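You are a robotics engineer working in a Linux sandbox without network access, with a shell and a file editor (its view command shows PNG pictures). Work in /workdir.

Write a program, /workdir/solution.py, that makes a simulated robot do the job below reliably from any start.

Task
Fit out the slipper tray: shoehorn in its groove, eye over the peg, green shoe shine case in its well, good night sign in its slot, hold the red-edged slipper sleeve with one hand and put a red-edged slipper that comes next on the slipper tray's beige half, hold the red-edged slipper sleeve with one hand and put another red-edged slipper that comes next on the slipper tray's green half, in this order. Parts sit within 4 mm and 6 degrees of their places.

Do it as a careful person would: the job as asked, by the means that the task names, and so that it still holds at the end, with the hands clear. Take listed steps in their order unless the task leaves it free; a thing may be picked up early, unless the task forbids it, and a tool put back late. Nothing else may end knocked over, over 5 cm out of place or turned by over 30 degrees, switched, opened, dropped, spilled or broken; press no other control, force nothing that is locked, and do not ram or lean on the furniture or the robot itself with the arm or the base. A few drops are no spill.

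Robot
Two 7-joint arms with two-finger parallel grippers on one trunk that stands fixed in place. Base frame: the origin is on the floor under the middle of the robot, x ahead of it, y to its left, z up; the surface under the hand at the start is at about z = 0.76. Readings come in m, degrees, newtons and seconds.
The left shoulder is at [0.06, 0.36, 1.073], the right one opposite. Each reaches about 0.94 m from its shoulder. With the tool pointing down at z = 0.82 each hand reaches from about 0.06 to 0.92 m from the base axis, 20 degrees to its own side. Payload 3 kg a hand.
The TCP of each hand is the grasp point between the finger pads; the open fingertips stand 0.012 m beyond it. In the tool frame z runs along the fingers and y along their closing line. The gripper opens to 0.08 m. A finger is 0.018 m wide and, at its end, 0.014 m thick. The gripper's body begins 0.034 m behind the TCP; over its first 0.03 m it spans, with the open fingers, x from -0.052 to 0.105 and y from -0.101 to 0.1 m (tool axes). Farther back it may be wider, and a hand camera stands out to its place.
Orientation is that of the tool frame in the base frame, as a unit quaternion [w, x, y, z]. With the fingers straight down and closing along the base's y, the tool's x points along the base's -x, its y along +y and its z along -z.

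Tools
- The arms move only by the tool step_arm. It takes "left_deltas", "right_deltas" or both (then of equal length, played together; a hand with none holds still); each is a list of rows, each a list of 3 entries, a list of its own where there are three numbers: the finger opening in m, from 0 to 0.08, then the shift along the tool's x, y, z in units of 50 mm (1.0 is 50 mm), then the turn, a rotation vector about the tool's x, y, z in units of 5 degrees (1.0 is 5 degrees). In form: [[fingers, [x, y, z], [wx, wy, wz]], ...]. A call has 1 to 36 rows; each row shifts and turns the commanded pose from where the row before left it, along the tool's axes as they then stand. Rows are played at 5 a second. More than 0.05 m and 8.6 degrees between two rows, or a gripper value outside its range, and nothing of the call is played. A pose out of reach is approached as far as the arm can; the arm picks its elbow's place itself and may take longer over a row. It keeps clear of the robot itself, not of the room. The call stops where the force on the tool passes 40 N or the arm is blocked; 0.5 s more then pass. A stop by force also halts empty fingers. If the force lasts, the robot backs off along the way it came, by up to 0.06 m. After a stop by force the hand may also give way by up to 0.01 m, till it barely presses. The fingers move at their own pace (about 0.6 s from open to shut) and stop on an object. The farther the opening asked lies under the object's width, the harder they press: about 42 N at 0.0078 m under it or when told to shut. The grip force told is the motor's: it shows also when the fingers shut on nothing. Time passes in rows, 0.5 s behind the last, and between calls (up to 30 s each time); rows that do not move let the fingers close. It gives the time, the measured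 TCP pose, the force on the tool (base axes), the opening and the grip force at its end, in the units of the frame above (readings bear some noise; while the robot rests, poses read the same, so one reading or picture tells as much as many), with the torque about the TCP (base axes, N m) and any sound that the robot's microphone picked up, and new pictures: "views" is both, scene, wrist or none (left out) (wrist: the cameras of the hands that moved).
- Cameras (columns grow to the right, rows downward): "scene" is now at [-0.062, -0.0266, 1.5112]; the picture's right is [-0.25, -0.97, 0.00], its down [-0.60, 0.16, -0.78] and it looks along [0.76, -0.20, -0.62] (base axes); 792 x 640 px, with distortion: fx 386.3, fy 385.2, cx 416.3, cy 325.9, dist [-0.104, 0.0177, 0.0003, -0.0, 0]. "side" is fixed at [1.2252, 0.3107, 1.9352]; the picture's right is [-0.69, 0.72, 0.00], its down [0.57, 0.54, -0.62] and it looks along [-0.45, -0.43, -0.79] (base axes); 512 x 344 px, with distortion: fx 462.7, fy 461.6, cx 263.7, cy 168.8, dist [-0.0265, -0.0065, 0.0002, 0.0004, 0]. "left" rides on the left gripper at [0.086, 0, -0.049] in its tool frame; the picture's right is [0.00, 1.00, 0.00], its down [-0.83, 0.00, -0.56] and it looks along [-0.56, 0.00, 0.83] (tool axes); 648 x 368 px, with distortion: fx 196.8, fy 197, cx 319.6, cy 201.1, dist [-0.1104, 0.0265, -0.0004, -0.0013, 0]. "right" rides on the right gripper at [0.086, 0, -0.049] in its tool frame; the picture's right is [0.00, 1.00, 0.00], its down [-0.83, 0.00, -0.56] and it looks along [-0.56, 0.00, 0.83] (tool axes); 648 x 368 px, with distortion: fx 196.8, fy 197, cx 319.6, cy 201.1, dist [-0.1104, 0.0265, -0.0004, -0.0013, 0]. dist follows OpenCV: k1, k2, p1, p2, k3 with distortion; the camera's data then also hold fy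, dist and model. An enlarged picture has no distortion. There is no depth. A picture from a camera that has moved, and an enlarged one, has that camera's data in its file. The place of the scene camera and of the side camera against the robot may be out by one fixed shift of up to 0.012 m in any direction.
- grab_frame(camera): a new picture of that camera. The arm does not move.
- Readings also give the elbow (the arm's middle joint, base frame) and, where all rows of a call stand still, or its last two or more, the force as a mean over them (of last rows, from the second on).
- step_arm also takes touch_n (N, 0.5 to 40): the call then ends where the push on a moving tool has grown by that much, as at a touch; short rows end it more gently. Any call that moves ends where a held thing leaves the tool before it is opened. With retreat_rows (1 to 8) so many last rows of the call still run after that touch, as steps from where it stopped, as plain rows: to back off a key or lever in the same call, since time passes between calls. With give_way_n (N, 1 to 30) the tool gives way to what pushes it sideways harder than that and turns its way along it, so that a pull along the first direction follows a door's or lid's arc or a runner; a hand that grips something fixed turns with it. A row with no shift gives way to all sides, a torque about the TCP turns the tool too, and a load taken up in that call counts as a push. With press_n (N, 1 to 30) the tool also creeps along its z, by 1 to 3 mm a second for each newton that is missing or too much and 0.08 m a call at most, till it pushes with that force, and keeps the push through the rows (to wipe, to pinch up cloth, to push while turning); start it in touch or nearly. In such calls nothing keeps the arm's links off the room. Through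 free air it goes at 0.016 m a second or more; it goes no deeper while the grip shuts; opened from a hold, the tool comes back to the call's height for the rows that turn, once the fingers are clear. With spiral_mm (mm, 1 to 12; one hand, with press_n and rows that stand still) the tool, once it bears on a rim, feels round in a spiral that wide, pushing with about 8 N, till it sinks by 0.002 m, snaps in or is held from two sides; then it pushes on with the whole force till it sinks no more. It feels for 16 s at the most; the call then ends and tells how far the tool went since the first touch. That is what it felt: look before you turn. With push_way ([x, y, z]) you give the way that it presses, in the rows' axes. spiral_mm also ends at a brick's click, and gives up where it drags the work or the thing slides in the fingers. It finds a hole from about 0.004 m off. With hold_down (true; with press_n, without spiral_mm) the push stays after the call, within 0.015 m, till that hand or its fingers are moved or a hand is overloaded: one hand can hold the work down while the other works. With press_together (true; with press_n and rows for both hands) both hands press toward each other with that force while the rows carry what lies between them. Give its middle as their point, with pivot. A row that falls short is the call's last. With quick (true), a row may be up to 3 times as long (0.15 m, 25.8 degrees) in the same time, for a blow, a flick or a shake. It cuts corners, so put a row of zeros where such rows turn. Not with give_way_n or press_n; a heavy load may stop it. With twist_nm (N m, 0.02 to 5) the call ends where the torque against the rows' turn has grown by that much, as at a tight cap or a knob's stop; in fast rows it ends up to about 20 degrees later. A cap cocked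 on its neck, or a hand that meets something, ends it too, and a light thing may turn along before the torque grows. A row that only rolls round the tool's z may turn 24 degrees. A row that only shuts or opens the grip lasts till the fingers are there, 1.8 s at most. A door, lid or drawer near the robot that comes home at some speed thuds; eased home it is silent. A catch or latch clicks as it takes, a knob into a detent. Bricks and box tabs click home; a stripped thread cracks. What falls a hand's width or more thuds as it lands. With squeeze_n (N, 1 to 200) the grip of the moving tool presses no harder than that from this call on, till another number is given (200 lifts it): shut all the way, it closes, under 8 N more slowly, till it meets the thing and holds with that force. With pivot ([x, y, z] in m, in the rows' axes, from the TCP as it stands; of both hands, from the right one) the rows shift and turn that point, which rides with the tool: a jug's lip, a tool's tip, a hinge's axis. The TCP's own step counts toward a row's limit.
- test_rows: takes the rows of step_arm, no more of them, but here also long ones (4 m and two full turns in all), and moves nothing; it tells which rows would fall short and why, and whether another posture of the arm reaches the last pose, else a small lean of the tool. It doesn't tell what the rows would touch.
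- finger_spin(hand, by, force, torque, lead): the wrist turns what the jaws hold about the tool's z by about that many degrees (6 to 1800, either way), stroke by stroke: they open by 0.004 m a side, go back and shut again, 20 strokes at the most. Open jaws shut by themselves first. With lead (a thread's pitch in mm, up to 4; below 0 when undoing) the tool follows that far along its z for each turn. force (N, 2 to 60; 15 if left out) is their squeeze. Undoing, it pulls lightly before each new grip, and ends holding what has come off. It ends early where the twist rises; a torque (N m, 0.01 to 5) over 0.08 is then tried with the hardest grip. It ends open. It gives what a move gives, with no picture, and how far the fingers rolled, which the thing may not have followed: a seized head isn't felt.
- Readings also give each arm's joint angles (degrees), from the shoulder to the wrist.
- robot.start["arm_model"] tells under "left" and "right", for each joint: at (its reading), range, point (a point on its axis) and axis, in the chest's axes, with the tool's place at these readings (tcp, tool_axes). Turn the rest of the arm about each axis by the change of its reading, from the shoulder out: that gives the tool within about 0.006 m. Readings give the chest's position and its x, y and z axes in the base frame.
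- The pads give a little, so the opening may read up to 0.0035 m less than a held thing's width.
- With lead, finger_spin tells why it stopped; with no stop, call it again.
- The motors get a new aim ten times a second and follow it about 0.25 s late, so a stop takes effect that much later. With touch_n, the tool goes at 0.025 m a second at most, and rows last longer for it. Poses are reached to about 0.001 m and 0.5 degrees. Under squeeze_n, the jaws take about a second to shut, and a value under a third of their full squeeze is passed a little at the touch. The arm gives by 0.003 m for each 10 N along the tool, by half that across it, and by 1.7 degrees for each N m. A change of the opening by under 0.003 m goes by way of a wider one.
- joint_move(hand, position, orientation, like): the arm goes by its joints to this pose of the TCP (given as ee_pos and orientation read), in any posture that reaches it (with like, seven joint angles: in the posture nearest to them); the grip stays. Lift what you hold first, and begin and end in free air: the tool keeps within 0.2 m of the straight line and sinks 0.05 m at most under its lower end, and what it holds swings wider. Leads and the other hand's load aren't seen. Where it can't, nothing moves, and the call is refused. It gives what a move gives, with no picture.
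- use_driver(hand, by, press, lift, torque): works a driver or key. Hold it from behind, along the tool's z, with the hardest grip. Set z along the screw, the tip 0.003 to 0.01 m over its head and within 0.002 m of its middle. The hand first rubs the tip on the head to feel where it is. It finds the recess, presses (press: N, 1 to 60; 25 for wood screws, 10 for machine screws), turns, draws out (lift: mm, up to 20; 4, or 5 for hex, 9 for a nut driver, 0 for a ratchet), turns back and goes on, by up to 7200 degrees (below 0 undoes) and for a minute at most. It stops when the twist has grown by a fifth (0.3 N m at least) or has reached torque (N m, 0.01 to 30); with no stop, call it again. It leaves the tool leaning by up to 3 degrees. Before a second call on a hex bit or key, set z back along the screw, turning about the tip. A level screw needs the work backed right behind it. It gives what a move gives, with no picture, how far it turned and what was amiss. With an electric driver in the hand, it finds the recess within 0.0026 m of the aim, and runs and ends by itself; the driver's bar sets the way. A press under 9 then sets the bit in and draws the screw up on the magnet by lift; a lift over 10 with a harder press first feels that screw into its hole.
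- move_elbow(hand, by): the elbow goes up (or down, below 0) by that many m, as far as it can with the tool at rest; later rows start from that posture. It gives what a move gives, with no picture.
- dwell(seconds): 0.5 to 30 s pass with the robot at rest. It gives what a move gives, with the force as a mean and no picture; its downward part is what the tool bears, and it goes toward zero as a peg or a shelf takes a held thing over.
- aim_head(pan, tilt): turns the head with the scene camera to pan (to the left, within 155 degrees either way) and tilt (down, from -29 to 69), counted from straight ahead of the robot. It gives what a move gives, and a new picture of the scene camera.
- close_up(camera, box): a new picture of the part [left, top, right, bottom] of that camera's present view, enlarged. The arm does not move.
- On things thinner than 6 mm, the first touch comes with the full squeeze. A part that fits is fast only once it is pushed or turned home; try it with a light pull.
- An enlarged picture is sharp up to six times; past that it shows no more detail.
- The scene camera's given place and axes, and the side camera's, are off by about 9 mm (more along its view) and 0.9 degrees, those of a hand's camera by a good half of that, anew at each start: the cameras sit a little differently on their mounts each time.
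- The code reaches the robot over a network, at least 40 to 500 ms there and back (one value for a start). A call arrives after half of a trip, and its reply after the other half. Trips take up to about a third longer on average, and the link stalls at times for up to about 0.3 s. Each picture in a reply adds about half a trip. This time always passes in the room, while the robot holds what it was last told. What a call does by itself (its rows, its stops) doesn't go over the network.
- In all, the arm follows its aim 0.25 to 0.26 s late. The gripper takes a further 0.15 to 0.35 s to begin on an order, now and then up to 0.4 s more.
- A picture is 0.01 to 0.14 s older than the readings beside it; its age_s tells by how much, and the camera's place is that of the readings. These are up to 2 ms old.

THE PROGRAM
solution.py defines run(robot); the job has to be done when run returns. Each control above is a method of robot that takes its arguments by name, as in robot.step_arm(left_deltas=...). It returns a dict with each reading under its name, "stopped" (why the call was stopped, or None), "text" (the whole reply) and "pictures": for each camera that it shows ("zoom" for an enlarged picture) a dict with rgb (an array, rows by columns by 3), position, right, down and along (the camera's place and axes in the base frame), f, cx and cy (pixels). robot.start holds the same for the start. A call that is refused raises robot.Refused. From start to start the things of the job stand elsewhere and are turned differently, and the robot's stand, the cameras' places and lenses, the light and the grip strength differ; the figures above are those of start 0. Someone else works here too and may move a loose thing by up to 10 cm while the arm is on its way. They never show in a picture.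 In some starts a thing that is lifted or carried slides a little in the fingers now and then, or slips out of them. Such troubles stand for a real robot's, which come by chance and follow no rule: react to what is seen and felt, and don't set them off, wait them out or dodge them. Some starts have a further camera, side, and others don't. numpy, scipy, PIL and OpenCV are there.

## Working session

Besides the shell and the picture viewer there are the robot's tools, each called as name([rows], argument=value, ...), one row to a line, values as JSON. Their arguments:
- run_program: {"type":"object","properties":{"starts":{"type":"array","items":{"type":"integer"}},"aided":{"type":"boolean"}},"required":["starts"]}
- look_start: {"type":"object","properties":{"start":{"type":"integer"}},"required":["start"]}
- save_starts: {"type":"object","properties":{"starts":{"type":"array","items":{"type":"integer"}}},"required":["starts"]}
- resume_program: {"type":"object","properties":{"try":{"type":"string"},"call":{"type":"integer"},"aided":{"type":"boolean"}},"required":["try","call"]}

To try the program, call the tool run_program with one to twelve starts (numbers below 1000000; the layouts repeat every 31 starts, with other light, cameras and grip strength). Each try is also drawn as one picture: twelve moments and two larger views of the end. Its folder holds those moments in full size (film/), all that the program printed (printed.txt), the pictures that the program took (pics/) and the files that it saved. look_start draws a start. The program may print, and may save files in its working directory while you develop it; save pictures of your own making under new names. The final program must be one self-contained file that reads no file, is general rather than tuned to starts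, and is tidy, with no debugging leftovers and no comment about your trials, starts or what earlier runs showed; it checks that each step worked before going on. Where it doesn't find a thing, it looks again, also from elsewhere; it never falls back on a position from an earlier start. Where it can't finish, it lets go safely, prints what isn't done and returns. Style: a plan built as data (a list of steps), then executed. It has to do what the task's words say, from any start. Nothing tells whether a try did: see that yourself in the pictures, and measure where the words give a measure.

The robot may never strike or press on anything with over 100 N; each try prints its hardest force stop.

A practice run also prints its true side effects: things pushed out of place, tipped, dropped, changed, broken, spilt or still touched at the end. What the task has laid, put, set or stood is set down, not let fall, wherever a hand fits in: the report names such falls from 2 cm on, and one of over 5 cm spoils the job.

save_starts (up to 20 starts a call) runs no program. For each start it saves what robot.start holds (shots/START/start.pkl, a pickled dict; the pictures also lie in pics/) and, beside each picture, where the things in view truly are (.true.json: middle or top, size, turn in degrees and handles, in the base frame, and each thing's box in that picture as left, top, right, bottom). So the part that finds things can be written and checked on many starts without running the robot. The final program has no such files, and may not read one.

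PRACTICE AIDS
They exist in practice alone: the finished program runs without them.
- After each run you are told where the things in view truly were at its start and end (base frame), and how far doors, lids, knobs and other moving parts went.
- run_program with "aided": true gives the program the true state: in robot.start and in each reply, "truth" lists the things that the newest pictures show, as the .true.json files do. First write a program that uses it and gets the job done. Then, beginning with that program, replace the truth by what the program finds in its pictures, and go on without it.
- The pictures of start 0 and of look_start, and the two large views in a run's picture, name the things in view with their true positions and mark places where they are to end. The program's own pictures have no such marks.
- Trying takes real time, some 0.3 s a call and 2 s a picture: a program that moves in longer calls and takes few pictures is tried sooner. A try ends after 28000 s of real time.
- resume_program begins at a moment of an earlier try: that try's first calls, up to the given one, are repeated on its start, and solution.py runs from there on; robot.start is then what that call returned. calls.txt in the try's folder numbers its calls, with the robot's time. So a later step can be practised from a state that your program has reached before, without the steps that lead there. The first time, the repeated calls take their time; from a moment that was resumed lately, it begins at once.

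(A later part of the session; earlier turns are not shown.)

```bash
cd /workdir && cat src/e_slippers.py src/dev.py src/t_all.py src/t_pinch.py; cat tools/b.sh tools/s.sh
```

```text
# ---------------------------------------------------------------- the slippers

# In the frame of the sleeve as it first lay: where its film is pinched, and where that pinch is then held,
# raised to make the mouth gape and drawn back to make room in front of it.
FILM_PINCH = tool((0.284, 0, 0.045), 180)
FILM_HELD = tool((0.354, 0, 0.11), 180)
HEEL_INSIDE, HEEL_OUTSIDE, HEEL_CLEAR = 0.112, 0.022, -0.262
HEEL_GRIP = tool((0.003, 0, TIP))
HEEL_SQUEEZE, HANGING = 22, 0.165
BESIDE_HEEL = box((0.004, 0.01, 0.016), (-0.052, 0.052), (0,))
SAGGING = (0.01, 0.01, 0.0005, 0.005, 0.05, 0.2)
LYING = (0.01, 0.01, 0.01, 0.03, 0.1, 0.2)
DANGLING = (0.005, 0.002, 0.003, 0.05, 0.3, 0.1)


class Job(Fitter):
    """Also lays out the slippers."""

    def __init__(self, robot):
        super().__init__(robot)
        self.sleeve_home, self.heel = None, None

    @property
    def holds_sleeve(self):
        return self.left.opening == 0 and self.left.width > 0.0007

    def find_sleeve(self):
        if SLEEVE not in self.places:
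            self.survey(SLEEVE)
        for _ in range(2):
            self.travel(self.in_reach(self.places[SLEEVE] @ tool((0.03, 0, 0.2), 180, 42)), rest=1)
            pose = self.spot(self.look()[0], SLEEVE)
            if pose is not None:
                self.places[SLEEVE] = pose
                return pose
            self.survey(SLEEVE)
        raise Setback("the slipper sleeve cannot be made out")

    def hold_sleeve(self):
        """Pinch the sleeve's closed end with the left hand and raise it."""
        arm = self.left
        arm.opening, self.right.opening = 0.03, 0.0
        if arm.pose[2, 3] < LEFT_REST[2, 3] - 0.01:
            arm.move(at_height(arm.aim, self.table + 0.2), LEFT_REST)
        sleeve = self.find_sleeve()
        arm.move(shifted(sleeve @ FILM_PINCH, z=0.1), sleeve @ FILM_PINCH)
        now, share = fit(self.look(), SLEEVE.edges, sleeve, (0.008, 0.004, 0.002), tolerance=SLEEVE.tolerance)
        if share < 0.4 or apart(now, sleeve)[0] > 0.01:
            raise Setback("the slipper sleeve does not lie where it was seen")
        arm.feel(0.035, pace=0.004)
        arm.press(6, rest=4)
        arm.opening = 0.0
        arm.press(6, rest=6)
        if self.sleeve_home is None:
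            self.sleeve_home = sleeve
        goal = self.sleeve_home @ FILM_HELD
        arm.move(at_height(0.7 * arm.aim + 0.3 * shifted(arm.aim, *(goal - arm.aim)[:3, 3]), goal[2, 3]), goal, pace=0.015)
        if not self.holds_sleeve:
            raise Setback("the left hand did not get hold of the sleeve")
        self.heel = self.sleeve_home @ frame((HEEL_INSIDE, 0, 0))

    def along_sleeve(self, pose):
        return (inv(self.sleeve_home) @ pose)[0, 3]

    def find_heel(self):
        """Look down on the heel of the next slipper, first where it is expected. Gives the pictures."""
        self.right.opening = 0.0
        for guess in [self.heel] + [self.sleeve_home @ frame((x, 0, 0)) for x in (0.08, -0.04, -0.16)]:
            guess = frame((*guess[:2, 3], self.table + SOLE / 2), heading(guess))
            self.travel(self.in_reach(guess @ tool((-0.05, 0, 0.11), 180, 30)), rest=1)
            views = self.look(carry(guess, box((-0.05, 0.09), (-0.06, 0.06), (0,))))
            pose = scan(views[0], HEEL, guess, (0.08, 0.06), range(-24, 25, 6))
            pose, share = fit(views, HEEL, pose, (0.004, 0.002), SAGGING, tolerance=0.0006)
            if share > 0.7:
                self.heel = frame(pose[:3, 3], heading(pose))
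                return views
        raise Setback("no slipper's heel is to be seen")

    def is_bare(self, view):
        """Whether the heel lies clear of the film, with room for the fingers beside it."""
        floor = at_height(self.heel, self.table)
        beside = np.median(redness(view, carry(floor, BESIDE_HEEL)).reshape(-1, 2), axis=0)
        return self.along_sleeve(self.heel) < 0 or (self.along_sleeve(self.heel) < 0.06 and beside.min() > 0.3)

    def drag_heel(self):
        """Reach into the sleeve's mouth, press on the heel with shut fingers and draw it out."""
        arm, heel = self.right, at_height(self.heel, self.table)
        distance = max(self.along_sleeve(heel) - HEEL_OUTSIDE, 0.02) + 0.005
        arm.move(heel @ tool((-0.065, 0, 0.038), 180, 30))
        arm.move(heel @ tool((0.014, 0, 0.038), 180, 30), pace=0.012)
        arm.feel(0.025, force=2)
        arm.press(7, rest=4)
        arm.press(7, shifted(arm.aim, *(-distance * self.sleeve_home[:3, 0])), pace=0.006)
        arm.move(shifted(arm.aim, *(heel[:3, :3] @ (-0.01, 0, 0.02))), pace=0.01)
        self.heel = shifted(heel, *(-distance * self.sleeve_home[:3, 0]))
        if not self.holds_sleeve:
            raise Setback("the sleeve slipped out of the left hand")

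    def pinch_heel(self, slipper, views):
        """Take the heel by its sides, low enough to hold it and high enough to miss what lies under it."""
        arm = self.right
        arm.opening = WIDE_OPEN
        self.travel(self.heel @ shifted(HEEL_GRIP, x=-0.01, z=0.05), rest=1)
        views = views + self.look(carry(self.heel, HEEL[:, :3]))
        pose, share = fit(views, HEEL, self.heel, (0.005, 0.003, 0.0015), LYING, tolerance=0.0004)
        if share < 0.6:
            raise Setback("the heel does not stay where it is seen")
        self.heel = frame(pose[:3, 3], heading(pose))
        goal = shifted(self.heel @ HEEL_GRIP, z=-0.0015)
        arm.move(shifted(goal, z=0.011), pace=0.02)
        arm.trim(shifted(goal, z=0.011))
        arm.feel(0.011, pace=0.0015)
        if arm.pose[2, 3] > goal[2, 3] + 0.004:
            raise Setback("the fingers met something on their way down to the heel")
        arm.grip(0.0, rows=4, squeeze_n=HEEL_SQUEEZE)
        if not 0.05 < arm.width < 0.072:
            raise Setback("the fingers did not close on the heel")
        self.held, self.in_hand, self.held_width = slipper, inv(HEEL_GRIP), arm.width
        self.places.pop(slipper, None)
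        self.in_tray.discard(slipper)

    def draw_out(self):
        """Lift the heel, going backward till the toe has left the sleeve."""
        arm, start = self.right, self.right.aim @ self.in_hand
        place = inv(self.sleeve_home) @ start
        back = max(place[0, 3] - HEEL_CLEAR, 0) * (abs(place[1, 3]) < 0.07)
        for share, rise, pace in ((0.035, 0.015, 0.008), (0.45, 0.07, 0.015), (1, HANGING, 0.02)):
            arm.move(shifted(start @ HEEL_GRIP, *(-share * back * self.sleeve_home[:2, 0]), rise), pace=pace)

    def over_half(self, height, ahead=0.0):
        """The tool pose that has the held heel over its place, leaning no more than the reach asks for."""
        for roll in range(0, -10, -1):
            pose = self.places[TRAY] @ self.held.seat @ frame((ahead, 0, height), roll=roll) @ inv(self.in_hand)
            if self.right.spare_reach(pose) > 0.01:
                break
        return pose

    def gauge_slipper(self, droop):
        """Measure how the slipper is shifted and turned in the fingers, and where the tray is."""
        arm = self.right
        expected = arm.pose @ self.in_hand @ frame(tilt=droop)
        views = self.look(carry(expected, INSOLE[:, :3]))
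        for view in views:
            view.hide_fingers(arm.width)
        pose, share = fit(views, INSOLE, expected, (0.01, 0.005, 0.003, 0.0015), DANGLING, tolerance=0.0006)
        if share > 0.5:
            change = inv(arm.pose @ self.in_hand) @ pose
            self.in_hand = self.in_hand @ frame((*change[:2, 3], 0), heading(change))
        for view, corners in product(views, self.held.corners(pose)):
            view.hide(corners)
        self.check_tray(views, may_travel=False)

    def spread(self):
        """Let the hanging slipper down on its half of the mat, toe first."""
        arm = self.right
        arm.move(self.over_half(HANGING, 0.02), pace=0.025, rest=2)
        self.gauge_slipper(20)
        arm.move(self.over_half(0.11, 0.02), self.over_half(0.06, 0.006), self.over_half(0.008), pace=0.015, rest=1)
        self.gauge_slipper(2)
        arm.move(self.over_half(0.005), pace=0.004)
        arm.trim(self.over_half(0.005))
        arm.feel(0.005, force=2, pace=0.0015)
        slipper, self.heel = self.held, arm.pose @ self.in_hand
        arm.grip(WIDE_OPEN, rows=3)
        self.held, self.places[slipper] = None, self.heel
        self.in_tray.add(slipper)
        arm.nudge(z=0.05, pace=0.02)

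    def lies_right(self, slipper):
        seat = self.places[TRAY] @ slipper.seat
        self.travel(self.in_reach(looking(carry(seat, (0.1, 0, 0)), 0.24, 90, 20)), rest=1)
        views = self.look(carry(seat, INSOLE[:, :3]))
        pose, share = fit(views, INSOLE, self.places[slipper], (0.008, 0.004, 0.002), FREE, slipper.tolerance)
        self.places[slipper] = self.heel = pose
        self.check_tray(views)
        off = inv(self.places[TRAY] @ slipper.seat) @ self.places[slipper]
        return share > 0.6 and norm(carry(off, (0.13, 0, 0))[:2] - (0.13, 0)) < 0.004 and abs(heading(off)) < 3

    def lay_slipper(self, slipper):
        if not self.holds_sleeve:
            self.hold_sleeve()
        if not self.held:
            for _ in range(4):
                views = self.find_heel()
                if self.is_bare(views[0]):
                    break
                self.drag_heel()
            else:
                raise Setback("the heel does not come out of the sleeve")
            self.pinch_heel(slipper, views)
            self.draw_out()
        self.spread()
        if not self.lies_right(slipper):
            raise Setback(f"the {slipper.name} does not lie right")
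        self.heel = self.sleeve_home @ frame((0.07, 0, 0))

    def return_sleeve(self):
        """Lay the empty sleeve down where it was."""
        arm = self.left
        if self.holds_sleeve:
            arm.move(at_height(self.sleeve_home @ FILM_PINCH, arm.aim[2, 3]), self.sleeve_home @ FILM_PINCH, pace=0.015)
            arm.feel(0.026, pace=0.004)
            arm.grip(0.04, rows=3)
            arm.nudge(z=0.1)

    def regroup(self):
        """After a setback: note what the right hand has lost, and get it clear."""
        arm = self.right
        if self.held and arm.width < self.held_width - 0.006:
            if self.held in (BEIGE_SLIPPER, GREEN_SLIPPER):
                self.heel = arm.pose @ self.in_hand
            self.held = None
        if not self.held and arm.opening == 0 and arm.width > 0.0007:
            arm.grip(min(arm.width + 0.012, WIDE_OPEN), rows=3)
        if not self.held:
            arm.move(at_height(arm.aim, max(arm.aim[2, 3], self.table + 0.09)), pace=0.02)

    def withdraw(self):
        """Bring both hands clear."""
        self.return_sleeve()
        self.left.move(at_height(self.left.aim, LEFT_REST[2, 3]))
        self.travel(RIGHT_REST)


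# ---------------------------------------------------------------- the plan

@dataclass
class Step:
    text: str
    action: callable
    arguments: tuple = ()
    tries: int = 5


PLAN = [
    Step("find the slipper tray", Job.calibrate, tries=3),
    Step("put the shoehorn in its groove, eye over the peg", Job.fit_part, (HORN,)),
    Step("put the shoe shine case in its well", Job.fit_part, (CASE,)),
    Step("put the good night sign in its slot", Job.fit_part, (SIGN,)),
    Step("hold the sleeve and put a slipper on the beige half", Job.lay_slipper, (BEIGE_SLIPPER,)),
    Step("hold the sleeve and put a slipper on the green half", Job.lay_slipper, (GREEN_SLIPPER,)),
]


def carry_out(job, step):
    """Try the step till it has worked. False if it never does."""
    for attempt in range(step.tries):
        try:
            if attempt:
                job.regroup()
            step.action(job, *step.arguments)
            return True
        except (Setback, job.robot.Refused) as setback:
            print(f"{step.text}: {setback}")
    return False


def run(robot):
    job = Job(robot)
    for number, step in enumerate(PLAN):
        if not carry_out(job, step):
            print("Not done:", "; ".join(rest.text for rest in PLAN[number:]))
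            break
    else:
        print("The slipper tray is fitted out.")
    carry_out(job, Step("bring the hands clear", Job.withdraw, tries=3))


# ================================================================ DEV
import pickle as _pk, traceback as _tb, sys as _sys, time as _time
np.set_printoptions(suppress=True,precision=1,linewidth=220)
_LOG=open('log.txt','w'); _S={'truth':{}, 'n':0,'clock':0,'views':[], 'all':[]}
_print0=print
def log(*a): _print0('%6.1f'%_S['clock'],*a,file=_LOG,flush=True)
def p6(P): return np.r_[P[:3,3]*1e3,turn_of(P)]
def tp(P): return np.r_[P[:3,3]*1e3,tool_angles(P)]
class _Rob:
    def __init__(s,r): s._r=r; s.start=r.start; s.Refused=r.Refused
    def __getattr__(s,n):
        f=getattr(s._r,n)
        def g(**k):
            r=f(**k); _S['n']+=1; _S['clock']=r.get('clock',_S['clock'])
            if r.get('truth'):
                seen=set()
                for t in r['truth']:
                    nm=t['name']
                    if nm=='red-edged slipper':
                        if nm not in seen: _S['truth'][nm]=[]
                        _S['truth'][nm].append(t); seen.add(nm)
                    else: _S['truth'][nm]=t
            who=_sys._getframe(1); names=[]
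            while who and len(names)<5: names.append(who.f_code.co_name); who=who.f_back
            if n=='step_arm':
                for sd in('left','right'):
                    if sd+'_deltas' in k:
                        A=Arm(None,sd,r)
                        log('  #%d'%_S['n'],'<'.join(x for x in names if x not in('play','_play')),sd[0],len(k[sd+'_deltas']),tp(A.pose),'F',r[sd+'_wrist_force'],'w%.1f/%.1f g%.0f/%.0f'%(r['left_grip_width']*1e3,r['right_grip_width']*1e3,r['left_grip_force'],r['right_grip_force']),'q',np.round(r[sd+'_joint angles']).astype(int).tolist(),('STOP '+r['stopped'][:70]) if r['stopped'] else '', 'SOUND '+r['text'].split('sound')[1][:60] if 'sound' in r['text'] else '')
            elif n=='test_rows':
                if 'every row is in reach' not in r['text']: log('  #%d test'%_S['n'],r['text'][:200].replace('\n',' '))
            return r
        return g
_fit0=fit
def fit(views,edges,pose,reaches,*a,**k):
    P,sh=_fit0(views,edges,pose,reaches,*a,**k); who=_sys._getframe(1).f_code.co_name
    if who not in('spot','calibrate'):
        log('    fit',who,'#%d'%_S['n'],'share %.2f'%sh,'change',p6(inv(pose)@P),'at',p6(P))
        for v in views: v.marks=getattr(v,'marks',[])+[(v.edges(edges,P,0.001),P,k.get('tolerance',0.00012))]
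        for i,v in enumerate(views):
            im=np.clip(v.picture['rgb'][...,::-1]*1.4,0,255).astype(np.uint8).copy()
            for sg,Q,tol in v.marks:
                if len(sg[0]):
                    for u,m in zip(v.pixels(carry(Q,sg[0])),abs(v.misses(sg,Q,tol))): cv2.circle(im,(int(round(u[0]*16)),int(round(u[1]*16))),16,(0,255,255) if m<2.5 else (255,0,0),-1,cv2.LINE_AA,4)
            cv2.imwrite('v%03d_%d.jpg'%(v.n,i),im)
    return P,sh
_look0=Desk.look
def _look(self,*a,**k):
    V=_look0(self,*a,**k); who=_sys._getframe(1).f_code.co_name
    for v in V:
        v.n=_S['n']; _S['all'].append((who,_S['n'],{**{a:b for a,b in v.picture.items() if a!='rgb'},'jpg':cv2.imencode('.jpg',v.picture['rgb'],[1,97])[1]},self.right.pose,self.right.width+1*bool(self.held),(self.mount,self.offset),dict(_S['truth'])))
    return V
Desk.look=_look
_spot0=Desk.spot
def _spot(self,view,thing,*a):
    P=_spot0(self,view,thing,*a); log('    spot',thing.name,None if P is None else p6(P)); return P
Desk.spot=_spot
def truth(*names):
    for n in names:
        t=_S['truth'].get(n)
        for t in (t if isinstance(t,list) else [t]):
            if t: log('    TRUE',{k:v for k,v in t.items() if k not in('size','box')})
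def slips():
    out=[]
    for t in _S['truth'].get('red-edged slipper',[]):
        cs=np.array(t['corners']); i=min((norm(cs[i]-cs[(i+1)%4]),i) for i in range(4))[1]
        heel=(cs[i]+cs[(i+1)%4])/2; toe=(cs[(i+2)%4]+cs[(i+3)%4])/2; u=toe-heel
        out.append((heel,np.degrees(np.arctan2(u[1],u[0]))))
        log('    SLIP heel',heel*1e3,'toe',toe*1e3,'yaw %.1f'%out[-1][1],'mid',t['centre'],'roll %.0f'%(1e3*(cs[i]-cs[(i+1)%4])[2]))
    t=_S['truth'].get('red-edged slipper sleeve')
    if t: log('    SLEEVE',t['centre'],np.round(np.array(t.get('corners',[0]))*1e3).astype(int).tolist())
    return out
def dump(): _pk.dump(_S['all'],open('views.pkl','wb'))
_play0=Arm.play
def _play(self,rows,**k):
    aim=self.aim
    for _,s,t in rows: aim=aim@twist(np.r_[np.multiply(s,0.05),np.radians(t)*5])
    r=_play0(self,rows,**k)
    if _S.get('lag',1): log('        lag',(self.pose-aim)[:3,3]*1e3,turn_of(self.pose@inv(aim)))
    return r
Arm.play=_play
_run0=run
def print(*a): log('PRINT',*a); _print0('%.0fs'%_S['clock'],*a)
_co0=carry_out
def carry_out(job,step):
    log('==',step.text); r=_co0(job,step); _S['job']=job
    if 'slipper on' in step.text: slips()
    return r
def _wrap(name):
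    f=getattr(Job,name)
    def g(self,*a,**k):
        r=f(self,*a,**k)
        log('  --',name,r if isinstance(r,(bool,np.bool_)) else '', 'heel',None if self.heel is None else p6(self.heel))
        if name in('find_heel','lies_right','gauge_slipper'): slips()
        return r
    setattr(Job,name,g)
for _n in ('find_heel','is_bare','pinch_heel','lies_right','gauge_slipper'): _wrap(_n)
_red0=redness
def redness(v,p):
    r=_red0(v,p); log('    redness',np.round(r*100)); return r
def run(robot):
    _S['lag']=0
    try: _run0(_Rob(robot))
    except Exception: log(_tb.format_exc()); _print0(_tb.format_exc())
    _print0('clock',_S['clock']); dump()
def run(robot):
    _S['lag']=0
    job=Job(_Rob(robot)); R,L=job.right,job.left
    try:
        job.calibrate(); R.opening=0.
        S=job.find_sleeve()
        job.travel(S@tool((0.06,0,0.05),180)); R.feel(0.03,pace=0.004)
        for name,op,x,y,yaw,force in 3*(('30',0.03,0.284,0,180,6),('50',0.05,0.284,0,180,6),('50hard',0.05,0.284,0,180,12),('70',0.07,0.28,0,180,6)):
            R.play(R.still(6),press_n=28,hold_down=True)
            L.opening=op; spot=S@tool((x,y,0.05),yaw)
            L.move(shifted(spot,z=0.03),spot); L.feel(0.045,pace=0.005); z=L.pose[2,3]; t=_S['clock']
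            L.press(force,rest=4); L.opening=0.; L.press(force,rest=6); w0=L.width; g0=L.readings['left_grip_force']; t=_S['clock']-t
            L.grip(0.,rows=5); w1=L.width; g1=L.readings['left_grip_force']
            out=[]
            try:
                L.nudge(0,-0.016,0.04,pace=0.015); out.append('[%.1f]'%(L.width*1e3))
                for k in range(14):
                    L.move(shifted(L.aim,0,0.0025,0.001),rest=3); F=L.readings['left_wrist_force']; out.append('%.0f'%norm(F))
                    if norm(F)>8 or L.readings['left_grip_force']<5: break
            except Setback as e: out.append('X')
            print(name,'z%.0f t%.0f w%.1f g%.0f w%.1f g%.0f'%(z*1e3,t,w0*1e3,g0,w1*1e3,g1),' '.join(out),'w%.1f g%.0f'%(L.width*1e3,L.readings['left_grip_force']))
            L.move(S@tool((x-0.008,y,0.05),yaw),pace=0.015)
            L.grip(0.04,rows=3); L.nudge(z=0.04)
    except Exception: print(_tb.format_exc())
    dump()
#!/bin/bash
cd /workdir; cat src/a_base.py src/b_sight.py src/c_things.py src/d_job.py $(ls src/e_*.py 2>/dev/null) "${@/#/src/}" > solution.py; python3 tools/smoke.py ${N:-3} 2>&1 | tail -25; wc -l solution.py
#!/bin/bash
# s.sh run from-pattern n [grep -v pattern]
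awk -v p="$2" '$0~p{f=1} f' /workdir/runs/$1/log.txt | sed -e 's/ q \[[^]]*\]//' -e 's/  */ /g' -e 's/\[ /[/g' -e 's,STOP stopped in,STOP,' -e 's,the force on the tool changed by as mu[a-z]*,touch,' -e 's,(right hand): ,,' -e 's/<g[<a-z_]*//' -e 's/<lay_slipper[<a-z_]*//' -e 's/^ *//' -e 's/ mid \[[^]]*\]//' -e 's/PRINT hold the sleeve and put a slipper on the/PRINT/' | grep -vE "${4:-^$}" | cut -c1-${W:-150} | head -${3:-60}
```

```bash
cd /workdir && ls runs | tail -12; ls runs/030*/ | head -30; cat runs/030*/printed.txt | cut -c1-160; sed -n 18,40p runs/$(ls runs | grep ^030 | head -1)/calls.txt | cut -c1-220
```

```text
026_start14
026_start18
026_start7
027_start13
027_start14
027_start18
028_start14
028_start18
029_start14
029_start18
030_start14
030_start18
runs/030_start14/:
calls.txt
film
film.png
log.txt
pics
printed.txt
solution.py
views.pkl

runs/030_start18/:
calls.txt
film
film.png
log.txt
pics
printed.txt
solution.py
views.pkl
30 z791 t8 w2.0 g4 w2.0 g4 [1.5] 1 w1.5 g4
50 z790 t8 w2.3 g4 w2.3 g4 [1.6] 1 0 2 2 4 6 9 w1.6 g32
50hard z791 t6 w1.7 g32 w1.7 g32 [1.7] 3 2 2 1 3 6 7 10 w1.7 g32
70 z790 t6 w1.8 g32 w1.8 g32 [1.8] 3 1 0 1 4 6 9 w1.8 g32
30 z791 t5 w1.8 g32 w1.8 g32 [1.8] 3 2 1 2 3 6 9 w1.8 g32
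50 z791 t5 w1.8 g32 w1.8 g32 [1.8] 3 2 1 2 4 6 9 w1.8 g32
50hard z790 t8 w5.7 g3 w5.7 g3 X w0.2 g25
70 z790 t5 w2.0 g32 w2.0 g32 [2.0] 3 2 1 2 4 6 10 w2.0 g32
30 z791 t5 w1.8 g32 w1.8 g32 [1.8] 3 1 1 2 4 5 9 w1.8 g32
50 z791 t5 w1.7 g32 w1.7 g32 [1.7] 4 1 1 1 3 6 9 w1.7 g32
50hard z791 t5 w1.8 g32 w1.8 g32 [1.8] 4 3 0 2 5 6 8 8 w1.8 g32
70 z791 t6 w1.7 g32 w1.7 g32 [1.7] 3 1 0 2 4 6 9 w1.7 g32
30 z791 t8 w1.7 g8 w1.7 g8 [1.7] 1 1 1 2 4 4 6 8 w1.7 g8
50 z791 t8 w3.3 g4 w3.3 g4 X w1.5 g32
Traceback (most recent call last):
  File "solution.py", line 1358, in run
    L.move(S@tool((x-0.008,y,0.05),yaw),pace=0.015)
    ~~~~~~^^^^^^^^^^^^^^^^^^^^^^^^^^^^^^^^^^^^^^^^^
  File "solution.py", line 161, in move
    raise Setback(f"the {self.side} arm did not arrive: {stopped or 'out of reach'}")
<run_path>.Setback: the left arm did not arrive: stopped in row 1 (left hand): the force on the tool passed its limit at 43 N (the readings are from after the s

18 45.5 s step_arm
19 47.1 s step_arm
20 53.8 s step_arm
21 55.5 s step_arm
22 57.0 s step_arm
23 58.5 s step_arm
24 59.6 s step_arm
25 61.4 s step_arm
26 62.3 s step_arm
27 64.3 s step_arm
28 65.9 s step_arm
29 67.9 s step_arm
30 69.4 s step_arm
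31 76.2 s step_arm
32 77.9 s step_arm
33 79.2 s step_arm
34 80.8 s step_arm
35 82.3 s step_arm
36 83.9 s step_arm
37 85.4 s step_arm
38 86.9 s step_arm
39 88.4 s step_arm
40 90.0 s step_arm
```

```bash
cd /workdir && for d in runs/02[0-9]* runs/030*; do echo $d $(stat -c %y $d/printed.txt | cut -c12-19) $(tail -1 $d/calls.txt | cut -c1-40); done | awk '{print}' | tail -50; nproc
```

```text
runs/020_start0 14:50:18 17 32.0 s grab_frame
runs/020_start11 14:53:10 91 124.0 s step_arm
runs/020_start21 14:53:13 94 113.9 s step_arm
runs/020_start6 14:54:54 137 180.0 s step_arm
runs/021_start0 15:14:31 83 144.8 s step_arm
runs/021_start11 15:13:55 77 109.3 s close_up
runs/021_start13 15:15:37 105 175.4 s step_arm
runs/021_start21 15:14:19 88 129.6 s close_up
runs/021_start28 15:13:48 79 108.1 s close_up
runs/021_start6 15:12:37 49 75.6 s step_arm
runs/022_start0 15:23:25 54 99.8 s step_arm
runs/022_start11 15:22:50 45 75.3 s step_arm
runs/022_start13 15:24:41 92 139.0 s close_up
runs/022_start23 15:24:52 86 135.9 s close_up
runs/022_start5 15:24:07 78 103.7 s step_arm
runs/022_start6 15:25:01 109 145.7 s close_up
runs/023_start13 15:26:45 40 46.4 s step_arm
runs/023_start6 15:26:44 40 41.7 s step_arm
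runs/024_start13 15:39:41 59 101.6 s step_arm
runs/024_start14 15:32:38 20 38.0 s step_arm
runs/024_start18 15:44:05 61 110.0 s step_arm
runs/024_start19 15:33:26 43 64.8 s grab_frame
runs/025_start13 16:01:54
runs/025_start14 16:01:55
runs/025_start18 16:01:55
runs/025_start7 16:01:54
runs/026_start13 16:02:59 1 2.7 s step_arm
runs/026_start14 16:03:00 1 1.9 s step_arm
runs/026_start18 16:03:00 1 2.1 s step_arm
runs/026_start7 16:02:57 1 1.8 s step_arm
runs/027_start13 16:25:50 191 320.1 s step_arm
runs/027_start14 16:39:30 215 354.9 s step_arm
runs/027_start18 16:27:04 161 264.2 s step_arm
runs/028_start14 17:02:09 30 68.9 s step_arm
runs/028_start18 17:02:05 32 69.5 s step_arm
runs/029_start14 17:09:45 11 23.2 s grab_frame
runs/029_start18 17:47:10 175 318.0 s step_arm
runs/030_start14 18:30:40 208 373.1 s step_arm
runs/030_start18 17:58:23 41 90.8 s step_arm
2tail: cannot open 'runs/025_start13/calls.txt' for reading: No such file or directory
tail: cannot open 'runs/025_start14/calls.txt' for reading: No such file or directory
tail: cannot open 'runs/025_start18/calls.txt' for reading: No such file or directory
tail: cannot open 'runs/025_start7/calls.txt' for reading: No such file or directory
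```

```bash
cd /workdir && W=170 tools/s.sh 027_start14 'beige half' 150 'SLEEVE|spot' | cut -c1-170
```

```text
120.5 == hold the sleeve and put a slipper on the beige half
129.0 #82 move<travel<find_sleeve r 34 [589.6 95.7 960.9 -90.7 42.2 -0.5] F [0.0, 0.0, -0.3] w79.8/0.0 
133.7 #84 move<hold_sleeve l 15 [592.1 348.1 804.5 -90.3 0.2 0.1] F [0.8, 0.0, 0.3] w30.4/0.0 
133.7 fit hold_sleeve #85 share 0.90 change [-0.3 0.2 0. -0. -0. -0.1] at [589.5 64.2 759.8 0. -0. 89.6]
136.0 #86 feel<hold_sleeve l 9 [591.6 348.3 790.5 -90.2 0.2 0.1] F [0.2, -0.8, 2.1] w30.4/0.0 STOP row 6 (left hand): touch 
137.5 #87 press<hold_sleeve l 4 [591.5 348.3 790.1 -90.2 0.2 0.2] F [0.0, 0.6, 5.1] w30.4/0.0 
144.2 #88 press<hold_sleeve l 6 [591.5 347.9 790.2 -90.2 -0.2 -0.2] F [0.2, -0.2, 5.7] w1.6/0.0 
147.0 #89 move<hold_sleeve l 10 [590.7 417.6 867.6 -90.3 0.2 -0. ] F [-0.1, 0.5, 0.1] w1.6/0.0 
148.5 #90 move<travel<find_heel r 4 [590.5 126.7 872.9 -90.2 30.3 -0.3] F [-0.1, 0.7, 0.2] w1.6/0.0 
148.5 fit find_heel #92 share 0.90 change [-0. 1.7 0.2 -0. -5. -0.5] at [589.6 184.4 763.3 3.9 -3.9 89.2]
148.5 -- find_heel heel [589.6 184.4 763.3 0. 0. 89.2]
148.5 SLIP heel [590. 184. 771.] toe [590. 423. 829.] yaw 90.0 roll 0
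148.5 SLIP heel [589. 185. 765.] toe [590. 424.5 821.5] yaw 89.8 roll 0
148.5 redness [3. 9. 8. 9. 8. 9.]
148.5 -- is_bare False heel [589.6 184.4 763.3 0. 0. 89.2]
150.5 #93 move<drag_heel r 2 [587.6 120.5 799. -91.1 30.2 -0.3] F [-0.2, 0.9, 0.0] w1.6/0.0 
152.8 #94 move<drag_heel r 7 [588.6 198. 797.4 -90.8 30.1 0. ] F [0.4, 0.0, 0.0] w1.6/0.0 
154.9 #95 feel<drag_heel r 13 [589.8 198.7 788.7 -90.9 30. 0.1] F [0.0, 0.8, 1.3] w1.6/0.0 STOP row 7 touch 
156.5 #96 press<drag_heel r 4 [589.8 198.3 786.8 -90.8 30.1 0.2] F [-0.3, 0.9, 6.8] w1.6/0.0 
160.8 #97 press<drag_heel r 18 [589.8 95.7 786.6 -90.7 30.1 0.2] F [-0.7, 2.8, 5.9] w1.6/0.0 
162.1 #98 move<drag_heel r 3 [589.8 84. 803.7 -91. 30. 0.1] F [0.3, 0.4, 0.3] w1.6/0.0 
163.7 #99 move<travel<find_heel r 4 [589.1 30.4 870.2 -91. 30. 0.1] F [0.0, -0.8, 0.6] w1.6/0.0 
163.7 fit find_heel #101 share 1.00 change [0.1 -0. -0.1 -0. 2. -0.5] at [589.1 75.6 763. -1.6 1.6 88.7]
163.7 -- find_heel heel [589.1 75.6 763. 0. 0. 88.7]
163.7 SLIP heel [589. 76. 770.] toe [593. 322. 775.5] yaw 89.1 roll -2
163.7 SLIP heel [589. 81.5 763. ] toe [594. 327. 765.5] yaw 88.8 roll 0
163.7 redness [54. 46. 58. 43. 58. 41.]
163.7 -- is_bare True heel [589.1 75.6 763. 0. 0. 88.7]
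170.0 #102 move<travel<pinch_heel r 24 [588.5 68.3 824.6 88.9 0.1 0.4] F [0.3, -0.8, 0.5] w1.6/79.2 
170.0 fit pinch_heel #104 share 1.00 change [0.2 -0.1 3.4 -1.2 4.9 0.2] at [589.2 75.7 766.4 -4.7 3. 88.9]
171.8 #105 move<pinch_heel r 2 [589.2 78.2 787.2 88.7 0.1 0.1] F [0.2, -0.6, 0.6] w1.6/79.2 
172.7 #106 move<nudge<trim r 1 [588.7 78.1 788.1 88.7 0.1 0.1] F [0.5, 1.0, 0.1] w1.6/79.2 
173.7 #107 move<nudge<trim r 1 [588.9 78.9 788. 88.7 0.1 0.1] F [0.0, 0.6, 0.5] w1.6/79.2 
175.9 #108 feel<pinch_heel r 8 [589.1 79.4 782.8 88.8 0. 0.2] F [0.3, -0.5, 2.0] w1.6/79.2 STOP row 7 touch 
175.9 PRINT beige half: the fingers met something on their way down to the heel
177.4 #109 move<regroup<carry_out r 4 [589.3 79.6 849.1 88.7 0. 0.2] F [-0.1, 0.2, -0.2] w1.6/79.2 
182.9 #110 move<travel<find_heel r 24 [588.3 25.7 872.8 -90.9 29.8 0.1] F [0.4, 0.8, -1.1] w1.6/0.0 
182.9 fit find_heel #112 share 1.00 change [-0.5 0.8 -0.1 -0. 2. -0.4] at [588.4 76.3 763. -1.6 1.6 88.5]
182.9 -- find_heel heel [588.4 76.3 763. 0. 0. 88.5]
182.9 SLIP heel [588. 76.5 770. ] toe [593. 322.5 775.5] yaw 88.8 roll -2
182.9 SLIP heel [589. 81.5 763. ] toe [594. 328. 765.] yaw 88.8 roll 0
182.9 redness [62. 47. 60. 44. 61. 39.]
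182.9 -- is_bare True heel [588.4 76.3 763. 0. 0. 88.5]
189.2 #113 move<travel<pinch_heel r 24 [588.5 68.9 825.6 88.8 0.3 -0. ] F [0.0, -0.4, -0.1] w1.6/79.8 
189.2 fit pinch_heel #115 share 1.00 change [0.1 0. 3.1 -1.2 4.2 0.3] at [588.4 76.4 766.1 -4.2 2.4 88.7]
191.1 #116 move<pinch_heel r 2 [588.8 78.7 787.9 88.5 0.2 0.1] F [0.1, -0.3, 0.8] w1.6/79.8 
193.4 #117 feel<pinch_heel r 8 [588.4 79.6 781.6 88.7 0.2 0.2] F [-0.1, -0.6, 1.8] w1.6/79.9 STOP row 8 touch 
193.4 PRINT beige half: the fingers met something on their way down to the heel
194.9 #118 move<regroup<carry_out r 4 [588.6 79.3 848.5 88.7 0.2 -0. ] F [-0.3, -0.2, -0.4] w1.6/79.8 
200.6 #119 move<travel<find_heel r 24 [588.2 25.8 872.6 -91.3 30.3 -0.1] F [1.0, -0.5, -0.5] w1.6/0.2 
200.6 fit find_heel #121 share 1.00 change [-0. 0.4 -0.1 -0. 2. -0.2] at [587.9 76.4 763. -1.5 1.5 88.5]
200.6 -- find_heel heel [587.9 76.4 763. 0. 0. 88.6]
200.6 SLIP heel [588. 77. 770.] toe [592.5 323. 775.5] yaw 89.0 roll -2
200.6 SLIP heel [589. 82.5 763. ] toe [594. 328.5 765. ] yaw 88.8 roll 0
200.6 redness [60. 48. 61. 42. 61. 42.]
200.6 -- is_bare True heel [587.9 76.4 763. 0. 0. 88.6]
206.9 #122 move<travel<pinch_heel r 24 [588. 69.3 825.7 88.7 -0.2 -0.4] F [0.4, 0.4, 0.0] w1.6/80.0 
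206.9 fit pinch_heel #124 share 1.00 change [0. -0.1 3.5 -1.2 4.8 0.3] at [588. 76.4 766.5 -4.6 2.9 88.8]
208.8 #125 move<pinch_heel r 2 [589.1 79.3 788.3 88.5 -0.1 -0.1] F [-0.2, -0.4, 0.4] w1.6/80.0 
209.8 #126 move<nudge<trim r 1 [588.1 78.8 788. 88.5 -0.1 -0.2] F [-0.1, 0.0, 0.6] w1.6/80.0 
212.1 #127 feel<pinch_heel r 8 [587.4 78.7 776.3 88.5 -0.1 -0.2] F [0.1, 0.9, 0.6] w1.6/80.0 
214.4 #128 grip<pinch_heel r 4 [587.5 78.7 776.7 88.7 -0.1 -0.2] F [-0.7, -0.5, -0.4] w1.6/70.7 
214.4 -- pinch_heel heel [588. 76.4 766.5 0. 0. 88.8]
216.2 #129 move<draw_out r 3 [587.6 69.2 791.8 88.7 -0.1 -0.2] F [-0.5, -0.8, 0.5] w1.6/69.6 
218.8 #130 move<draw_out r 9 [588.6 -44.3 845.8 88.7 -0.2 0.1] F [0.3, -0.5, 0.0] w1.6/68.7 
221.8 #131 move<draw_out r 9 [587.7 -194.2 941.7 88.9 0.1 -0.2] F [0.7, 0.2, 0.6] w1.6/68.2 
225.3 #132 move<spread r 13 [845.2 -281.5 943.5 89. -0.2 0. ] F [1.1, 0.9, 0.9] w1.6/68.3 
225.3 fit gauge_slipper #134 share 0.51 change [-2.5 0.8 -1.8 1.6 -1.1 1.3] at [844.3 -287.4 930.1 -13.1 16.2 89.1]
225.3 fit check_tray #134 share 1.00 change [3.3 1.4 -0. -0. -0. -0.9] at [784.2 -170.7 759.8 -0. -0. -1.7]
225.3 -- gauge_slipper heel [588. 76.4 766.5 0. 0. 88.8]
225.3 SLIP heel [845. -279.5 944. ] toe [852. -95.5 779. ] yaw 87.8 roll -2
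225.3 SLIP heel [588. 83. 763.] toe [593.5 329. 765. ] yaw 88.7 roll 0
229.5 #135 move<spread r 13 [846.9 -297.3 785.3 87.2 -0.2 0.1] F [0.2, -1.1, 0.1] w1.6/68.8 
229.5 fit gauge_slipper #137 share 0.87 change [-1. -0.6 0.3 -0.6 5.7 -0.9] at [846.4 -304.2 773.1 -6.2 5.5 87.6]
229.5 fit check_tray #137 share 1.00 change [-0.9 -2.5 0.1 -0. 0. 0.5] at [783.2 -173.2 759.9 -0. 0. -1.2]
229.5 -- gauge_slipper heel [588. 76.4 766.5 0. 0. 88.8]
229.5 SLIP heel [847. -297.5 781. ] toe [860. -51. 770.] yaw 87.0 roll -2
229.5 SLIP heel [588. 83. 763.] toe [593.5 329. 765. ] yaw 88.7 roll 0
231.3 #138 move<spread r 1 [846.1 -299.1 783.1 88.1 0.2 0.1] F [0.3, 0.5, -0.1] w1.6/68.8 
232.8 #139 feel<spread r 4 [846.2 -299.4 777.9 88.1 0.2 0.1] F [-0.2, -0.3, 0.9] w1.6/68.8 
234.5 #140 grip<spread r 3 [846.1 -299.4 778. 88.5 0.2 0.1] F [-0.1, -0.2, 0.7] w1.6/80.1 
235.9 #141 move<nudge<spread r 3 [847.2 -299.1 827.5 88.5 0.2 0.1] F [0.8, 0.2, 0.9] w1.6/80.1 
237.6 #142 move<travel<lies_right r 5 [811.2 -209.1 923. 90. 20. -0.2] F [0.3, 0.5, 0.3] w1.6/80.1 
237.6 fit lies_right #144 share 1.00 change [6.7 -0.8 -6.9 0.6 0.2 -0.4] at [846.8 -299.7 758.5 0.2 0.9 88.1]
237.6 fit check_tray #144 share 1.00 change [1. 2.2 -0. 0. -0. -0.4] at [784.2 -171. 759.8 0. -0. -1.6]
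237.6 -- lies_right False heel [846.8 -299.7 758.5 0.2 0.9 88.1]
237.6 SLIP heel [846. -299. 768.] toe [853.5 -53. 770. ] yaw 88.3 roll 0
237.6 SLIP heel [588. 83.5 763. ] toe [593.5 330. 765. ] yaw 88.7 roll 0
237.6 PRINT beige half: the slipper for the beige half does not lie right
239.4 #145 move<regroup<carry_out r 1 [811.4 -210. 922.8 90. 19.8 -0.2] F [-1.1, -0.7, 0.3] w1.6/80.1 
245.0 #146 move<travel<find_heel r 24 [842.7 -349.7 873.1 -92.3 30.1 -0.4] F [0.2, 0.1, 0.5] w1.6/0.0 
245.0 fit find_heel #148 share 1.00 change [-1.4 -0.2 -0.2 0. 4.8 -0.2] at [846. -299.1 762.9 -3.7 3.8 87.8]
245.0 -- find_heel heel [846. -299.1 762.9 0. 0. 87.9]
245.0 SLIP heel [846. -299. 768.] toe [853.5 -53. 770. ] yaw 88.3 roll 0
245.0 SLIP heel [588. 83.5 763. ] toe [593. 330. 765.] yaw 88.8 roll 0
245.0 redness [18. 19. 19. 18. 18. 18.]
245.0 -- is_bare True heel [846. -299.1 762.9 0. 0. 87.9]
251.3 #149 move<travel<pinch_heel r 24 [845.7 -305.4 825.7 87.7 0.3 0.2] F [0.4, 1.4, 0.1] w1.6/80.3 
251.3 fit pinch_heel #151 share 1.00 change [0.1 -0. 0.5 0.2 5.2 0.2] at [846.1 -298.9 763.4 -3.9 4.3 88.1]
253.5 #152 move<pinch_heel r 3 [845.8 -295.2 785.2 88.2 0.3 -0. ] F [-0.3, -0.4, -0.1] w1.6/80.3 
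254.4 #153 move<nudge<trim r 1 [845.8 -296.5 785. 88.2 0.2 -0. ] F [1.1, -0.5, 0.1] w1.6/80.3 
256.8 #154 feel<pinch_heel r 8 [846.3 -296.8 777.2 88.2 0.2 -0. ] F [-0.9, 0.4, 0.0] w1.6/80.3 STOP row 8 touch 
259.1 #155 grip<pinch_heel r 4 [846.5 -297. 777.4 88.4 -0.2 0. ] F [0.1, 0.5, 0.7] w1.6/71.3 
259.1 -- pinch_heel heel [846.1 -298.9 763.4 0. 0. 88.2]
260.2 #156 move<draw_out r 2 [846.3 -296.5 792.5 88.2 -0.2 0. ] F [0.4, 0.2, -0.1] w1.6/71.3 
262.3 #157 move<draw_out r 4 [845.6 -296.7 846.8 88.2 -0.2 -0.1] F [-0.6, 0.1, 0.2] w1.6/69.0 
264.6 #158 move<draw_out r 5 [845.9 -296.4 941.7 88.2 0.3 -0.2] F [0.0, -0.1, -0.3] w1.6/68.0 
266.0 #159 move<spread r 3 [846. -281.9 942.4 88.3 -0.2 -0.2] F [-0.3, 0.2, 0.2] w1.6/68.0 
266.0 fit gauge_slipper #161 share 0.57 change [-2.6 0.7 -1.9 1.5 0.6 -0.9] at [845.2 -288. 929. -14.8 17.1 86.1]
266.0 fit check_tray #161 share 1.00 change [-0.2 0.1 0. -0. 0. -0.1] at [784.1 -170.9 759.8 -0. 0. -1.8]
266.0 -- gauge_slipper heel [846.1 -298.9 763.4 0. 0. 88.2]
266.0 SLIP heel [846. -281. 939.] toe [851. -93. 779.] yaw 88.5 roll 0
266.0 SLIP heel [588. 83.5 763. ] toe [593. 330. 765.] yaw 88.8 roll 0
270.1 #162 move<spread r 13 [846.3 -298.2 785.4 89.2 -0.2 0. ] F [0.2, -0.3, 0.0] w1.6/68.0 
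270.1 fit gauge_slipper #164 share 1.00 change [6.6 0.1 2. -0.1 -4.5 0.3] at [845.7 -297.7 774.7 2. -2.2 88.5]
270.1 fit check_tray #164 share 1.00 change [-0.4 -0. 0. -0. 0. 0.3] at [783.7 -170.9 759.8 -0. 0. -1.5]
270.1 -- gauge_slipper heel [846.1 -298.9 763.4 0. 0. 88.2]
270.1 SLIP heel [846. -299. 778.] toe [847. -53. 770.] yaw 89.8 roll 0
270.1 SLIP heel [588. 83.5 763. ] toe [593. 330. 765.] yaw 88.8 roll 0
272.1 #165 move<spread r 2 [847. -304.8 783.3 89.2 -0.2 -0.1] F [0.4, 0.2, -0.3] w1.6/68.0 
273.0 #166 move<nudge<trim r 1 [846. -305.3 782.4 89.2 -0.2 0. ] F [0.0, 0.3, -1.1] w1.6/68.0 
274.5 #167 feel<spread r 4 [845.6 -305.5 777.7 89.4 -0.2 0. ] F [0.3, -0.8, 0.5] w1.6/68.3 
276.2 #168 grip<spread r 3 [845.6 -305.4 777.6 89.4 -0.2 0. ] F [0.4, 0.0, -0.2] w1.6/79.8 
277.5 #169 move<nudge<spread r 3 [844.7 -305.4 827.3 89.2 -0.2 0. ] F [-0.1, 0.5, -0.3] w1.6/79.8 
279.2 #170 move<travel<lies_right r 5 [810.5 -206. 921.5 89.8 20.4 -0.2] F [0.2, -0.5, 0.4] w1.6/79.8 
279.2 fit lies_right #172 share 1.00 change [-1.4 -1.8 -6.9 0.6 0.4 0.8] at [846.7 -306.4 758.3 0.3 0.7 89.5]
279.2 fit check_tray #172 share 1.00 change [0.6 -0. 0.1 -0. -0. -0.2] at [784.3 -170.9 759.9 -0. -0. -1.7]
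279.2 -- lies_right True heel [846.7 -306.4 758.3 0.3 0.7 89.5]
279.2 SLIP heel [846. -305. 768.] toe [847.5 -59. 770. ] yaw 89.7 roll 0
279.2 SLIP heel [588. 84. 763.] toe [593. 330. 765.] yaw 88.8 roll 0
279.2 SLIP heel [846. -305. 768.] toe [847.5 -59. 770. ] yaw 89.7 roll 0
279.2 SLIP heel [588. 84. 763.] toe [593. 330. 765.] yaw 88.8 roll 0
279.2 == hold the sleeve and put a slipper on the green half
285.6 #173 move<travel<find_heel r 24 [590.5 85.3 872.9 -90.3 29.7 -0.2] F [0.4, 0.5, 0.4] w1.6/0.2 
285.6 fit find_heel #175 share 1.00 change [-1.9 0.5 -0.3 0. 7.8 -1.1] at [588.3 84.6 762.8 -6.1 6.1 88.4]
285.6 -- find_heel heel [588.3 84.6 762.8 0. 0. 88.6]
285.6 SLIP heel [846. -305. 768.] toe [847.5 -59. 770. ] yaw 89.7 roll 0
285.6 SLIP heel [588. 84. 763.] toe [593. 330. 765.] yaw 88.8 roll 0
285.6 redness [64. 68. 68. 64. 66. 55.]
285.6 -- is_bare True heel [588.3 84.6 762.8 0. 0. 88.6]
291.9 #176 move<travel<pinch_heel r 24 [588.7 78.3 825. 88.7 -0.2 0. ] F [-0.8, 0.2, -0.4] w1.6/79.5 
291.9 fit pinch_heel #178 share 1.00 change [-1. -0.1 -3.9 0.1 5.4 0.2] at [588.4 83.7 758.9 -4.1 4.3 88.8]
294.1 #179 move<pinch_heel r 3 [589.3 86.7 780.8 88.5 -0.2 0. ] F [-0.2, -0.3, 0.5] w1.6/79.5 
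295.0 #180 move<nudge<trim r 1 [587.9 86.3 780.9 88.5 -0.2 0. ] F [0.2, 0.7, 0.0] w1.6/79.5 
296.8 #181 feel<pinch_heel r 8 [588.2 87.1 777. 88.5 -0.2 0. ] F [0.3, 0.5, 1.0] w1.6/79.5 STOP row 5 touch 
296.8 PRINT green half: the fingers met something on their way down to the heel
298.5 #182 move<regroup<carry_out r 4 [588.3 86.8 850.9 88.5 -0.2 0. ] F [-0.3, -0.4, 0.5] w1.6/79.5 
304.1 #183 move<travel<find_heel r 24 [587.7 33.7 873.2 -90.8 29.9 0. ] F [-0.9, -0.5, 0.1] w1.6/0.0 
304.1 fit find_heel #185 share 1.00 change [-2.1 0.2 -0.4 0. 7.4 -0.2] at [588.2 83.5 762.7 -5.7 5.8 88.5]
304.1 -- find_heel heel [588.2 83.5 762.7 0. 0. 88.7]
```

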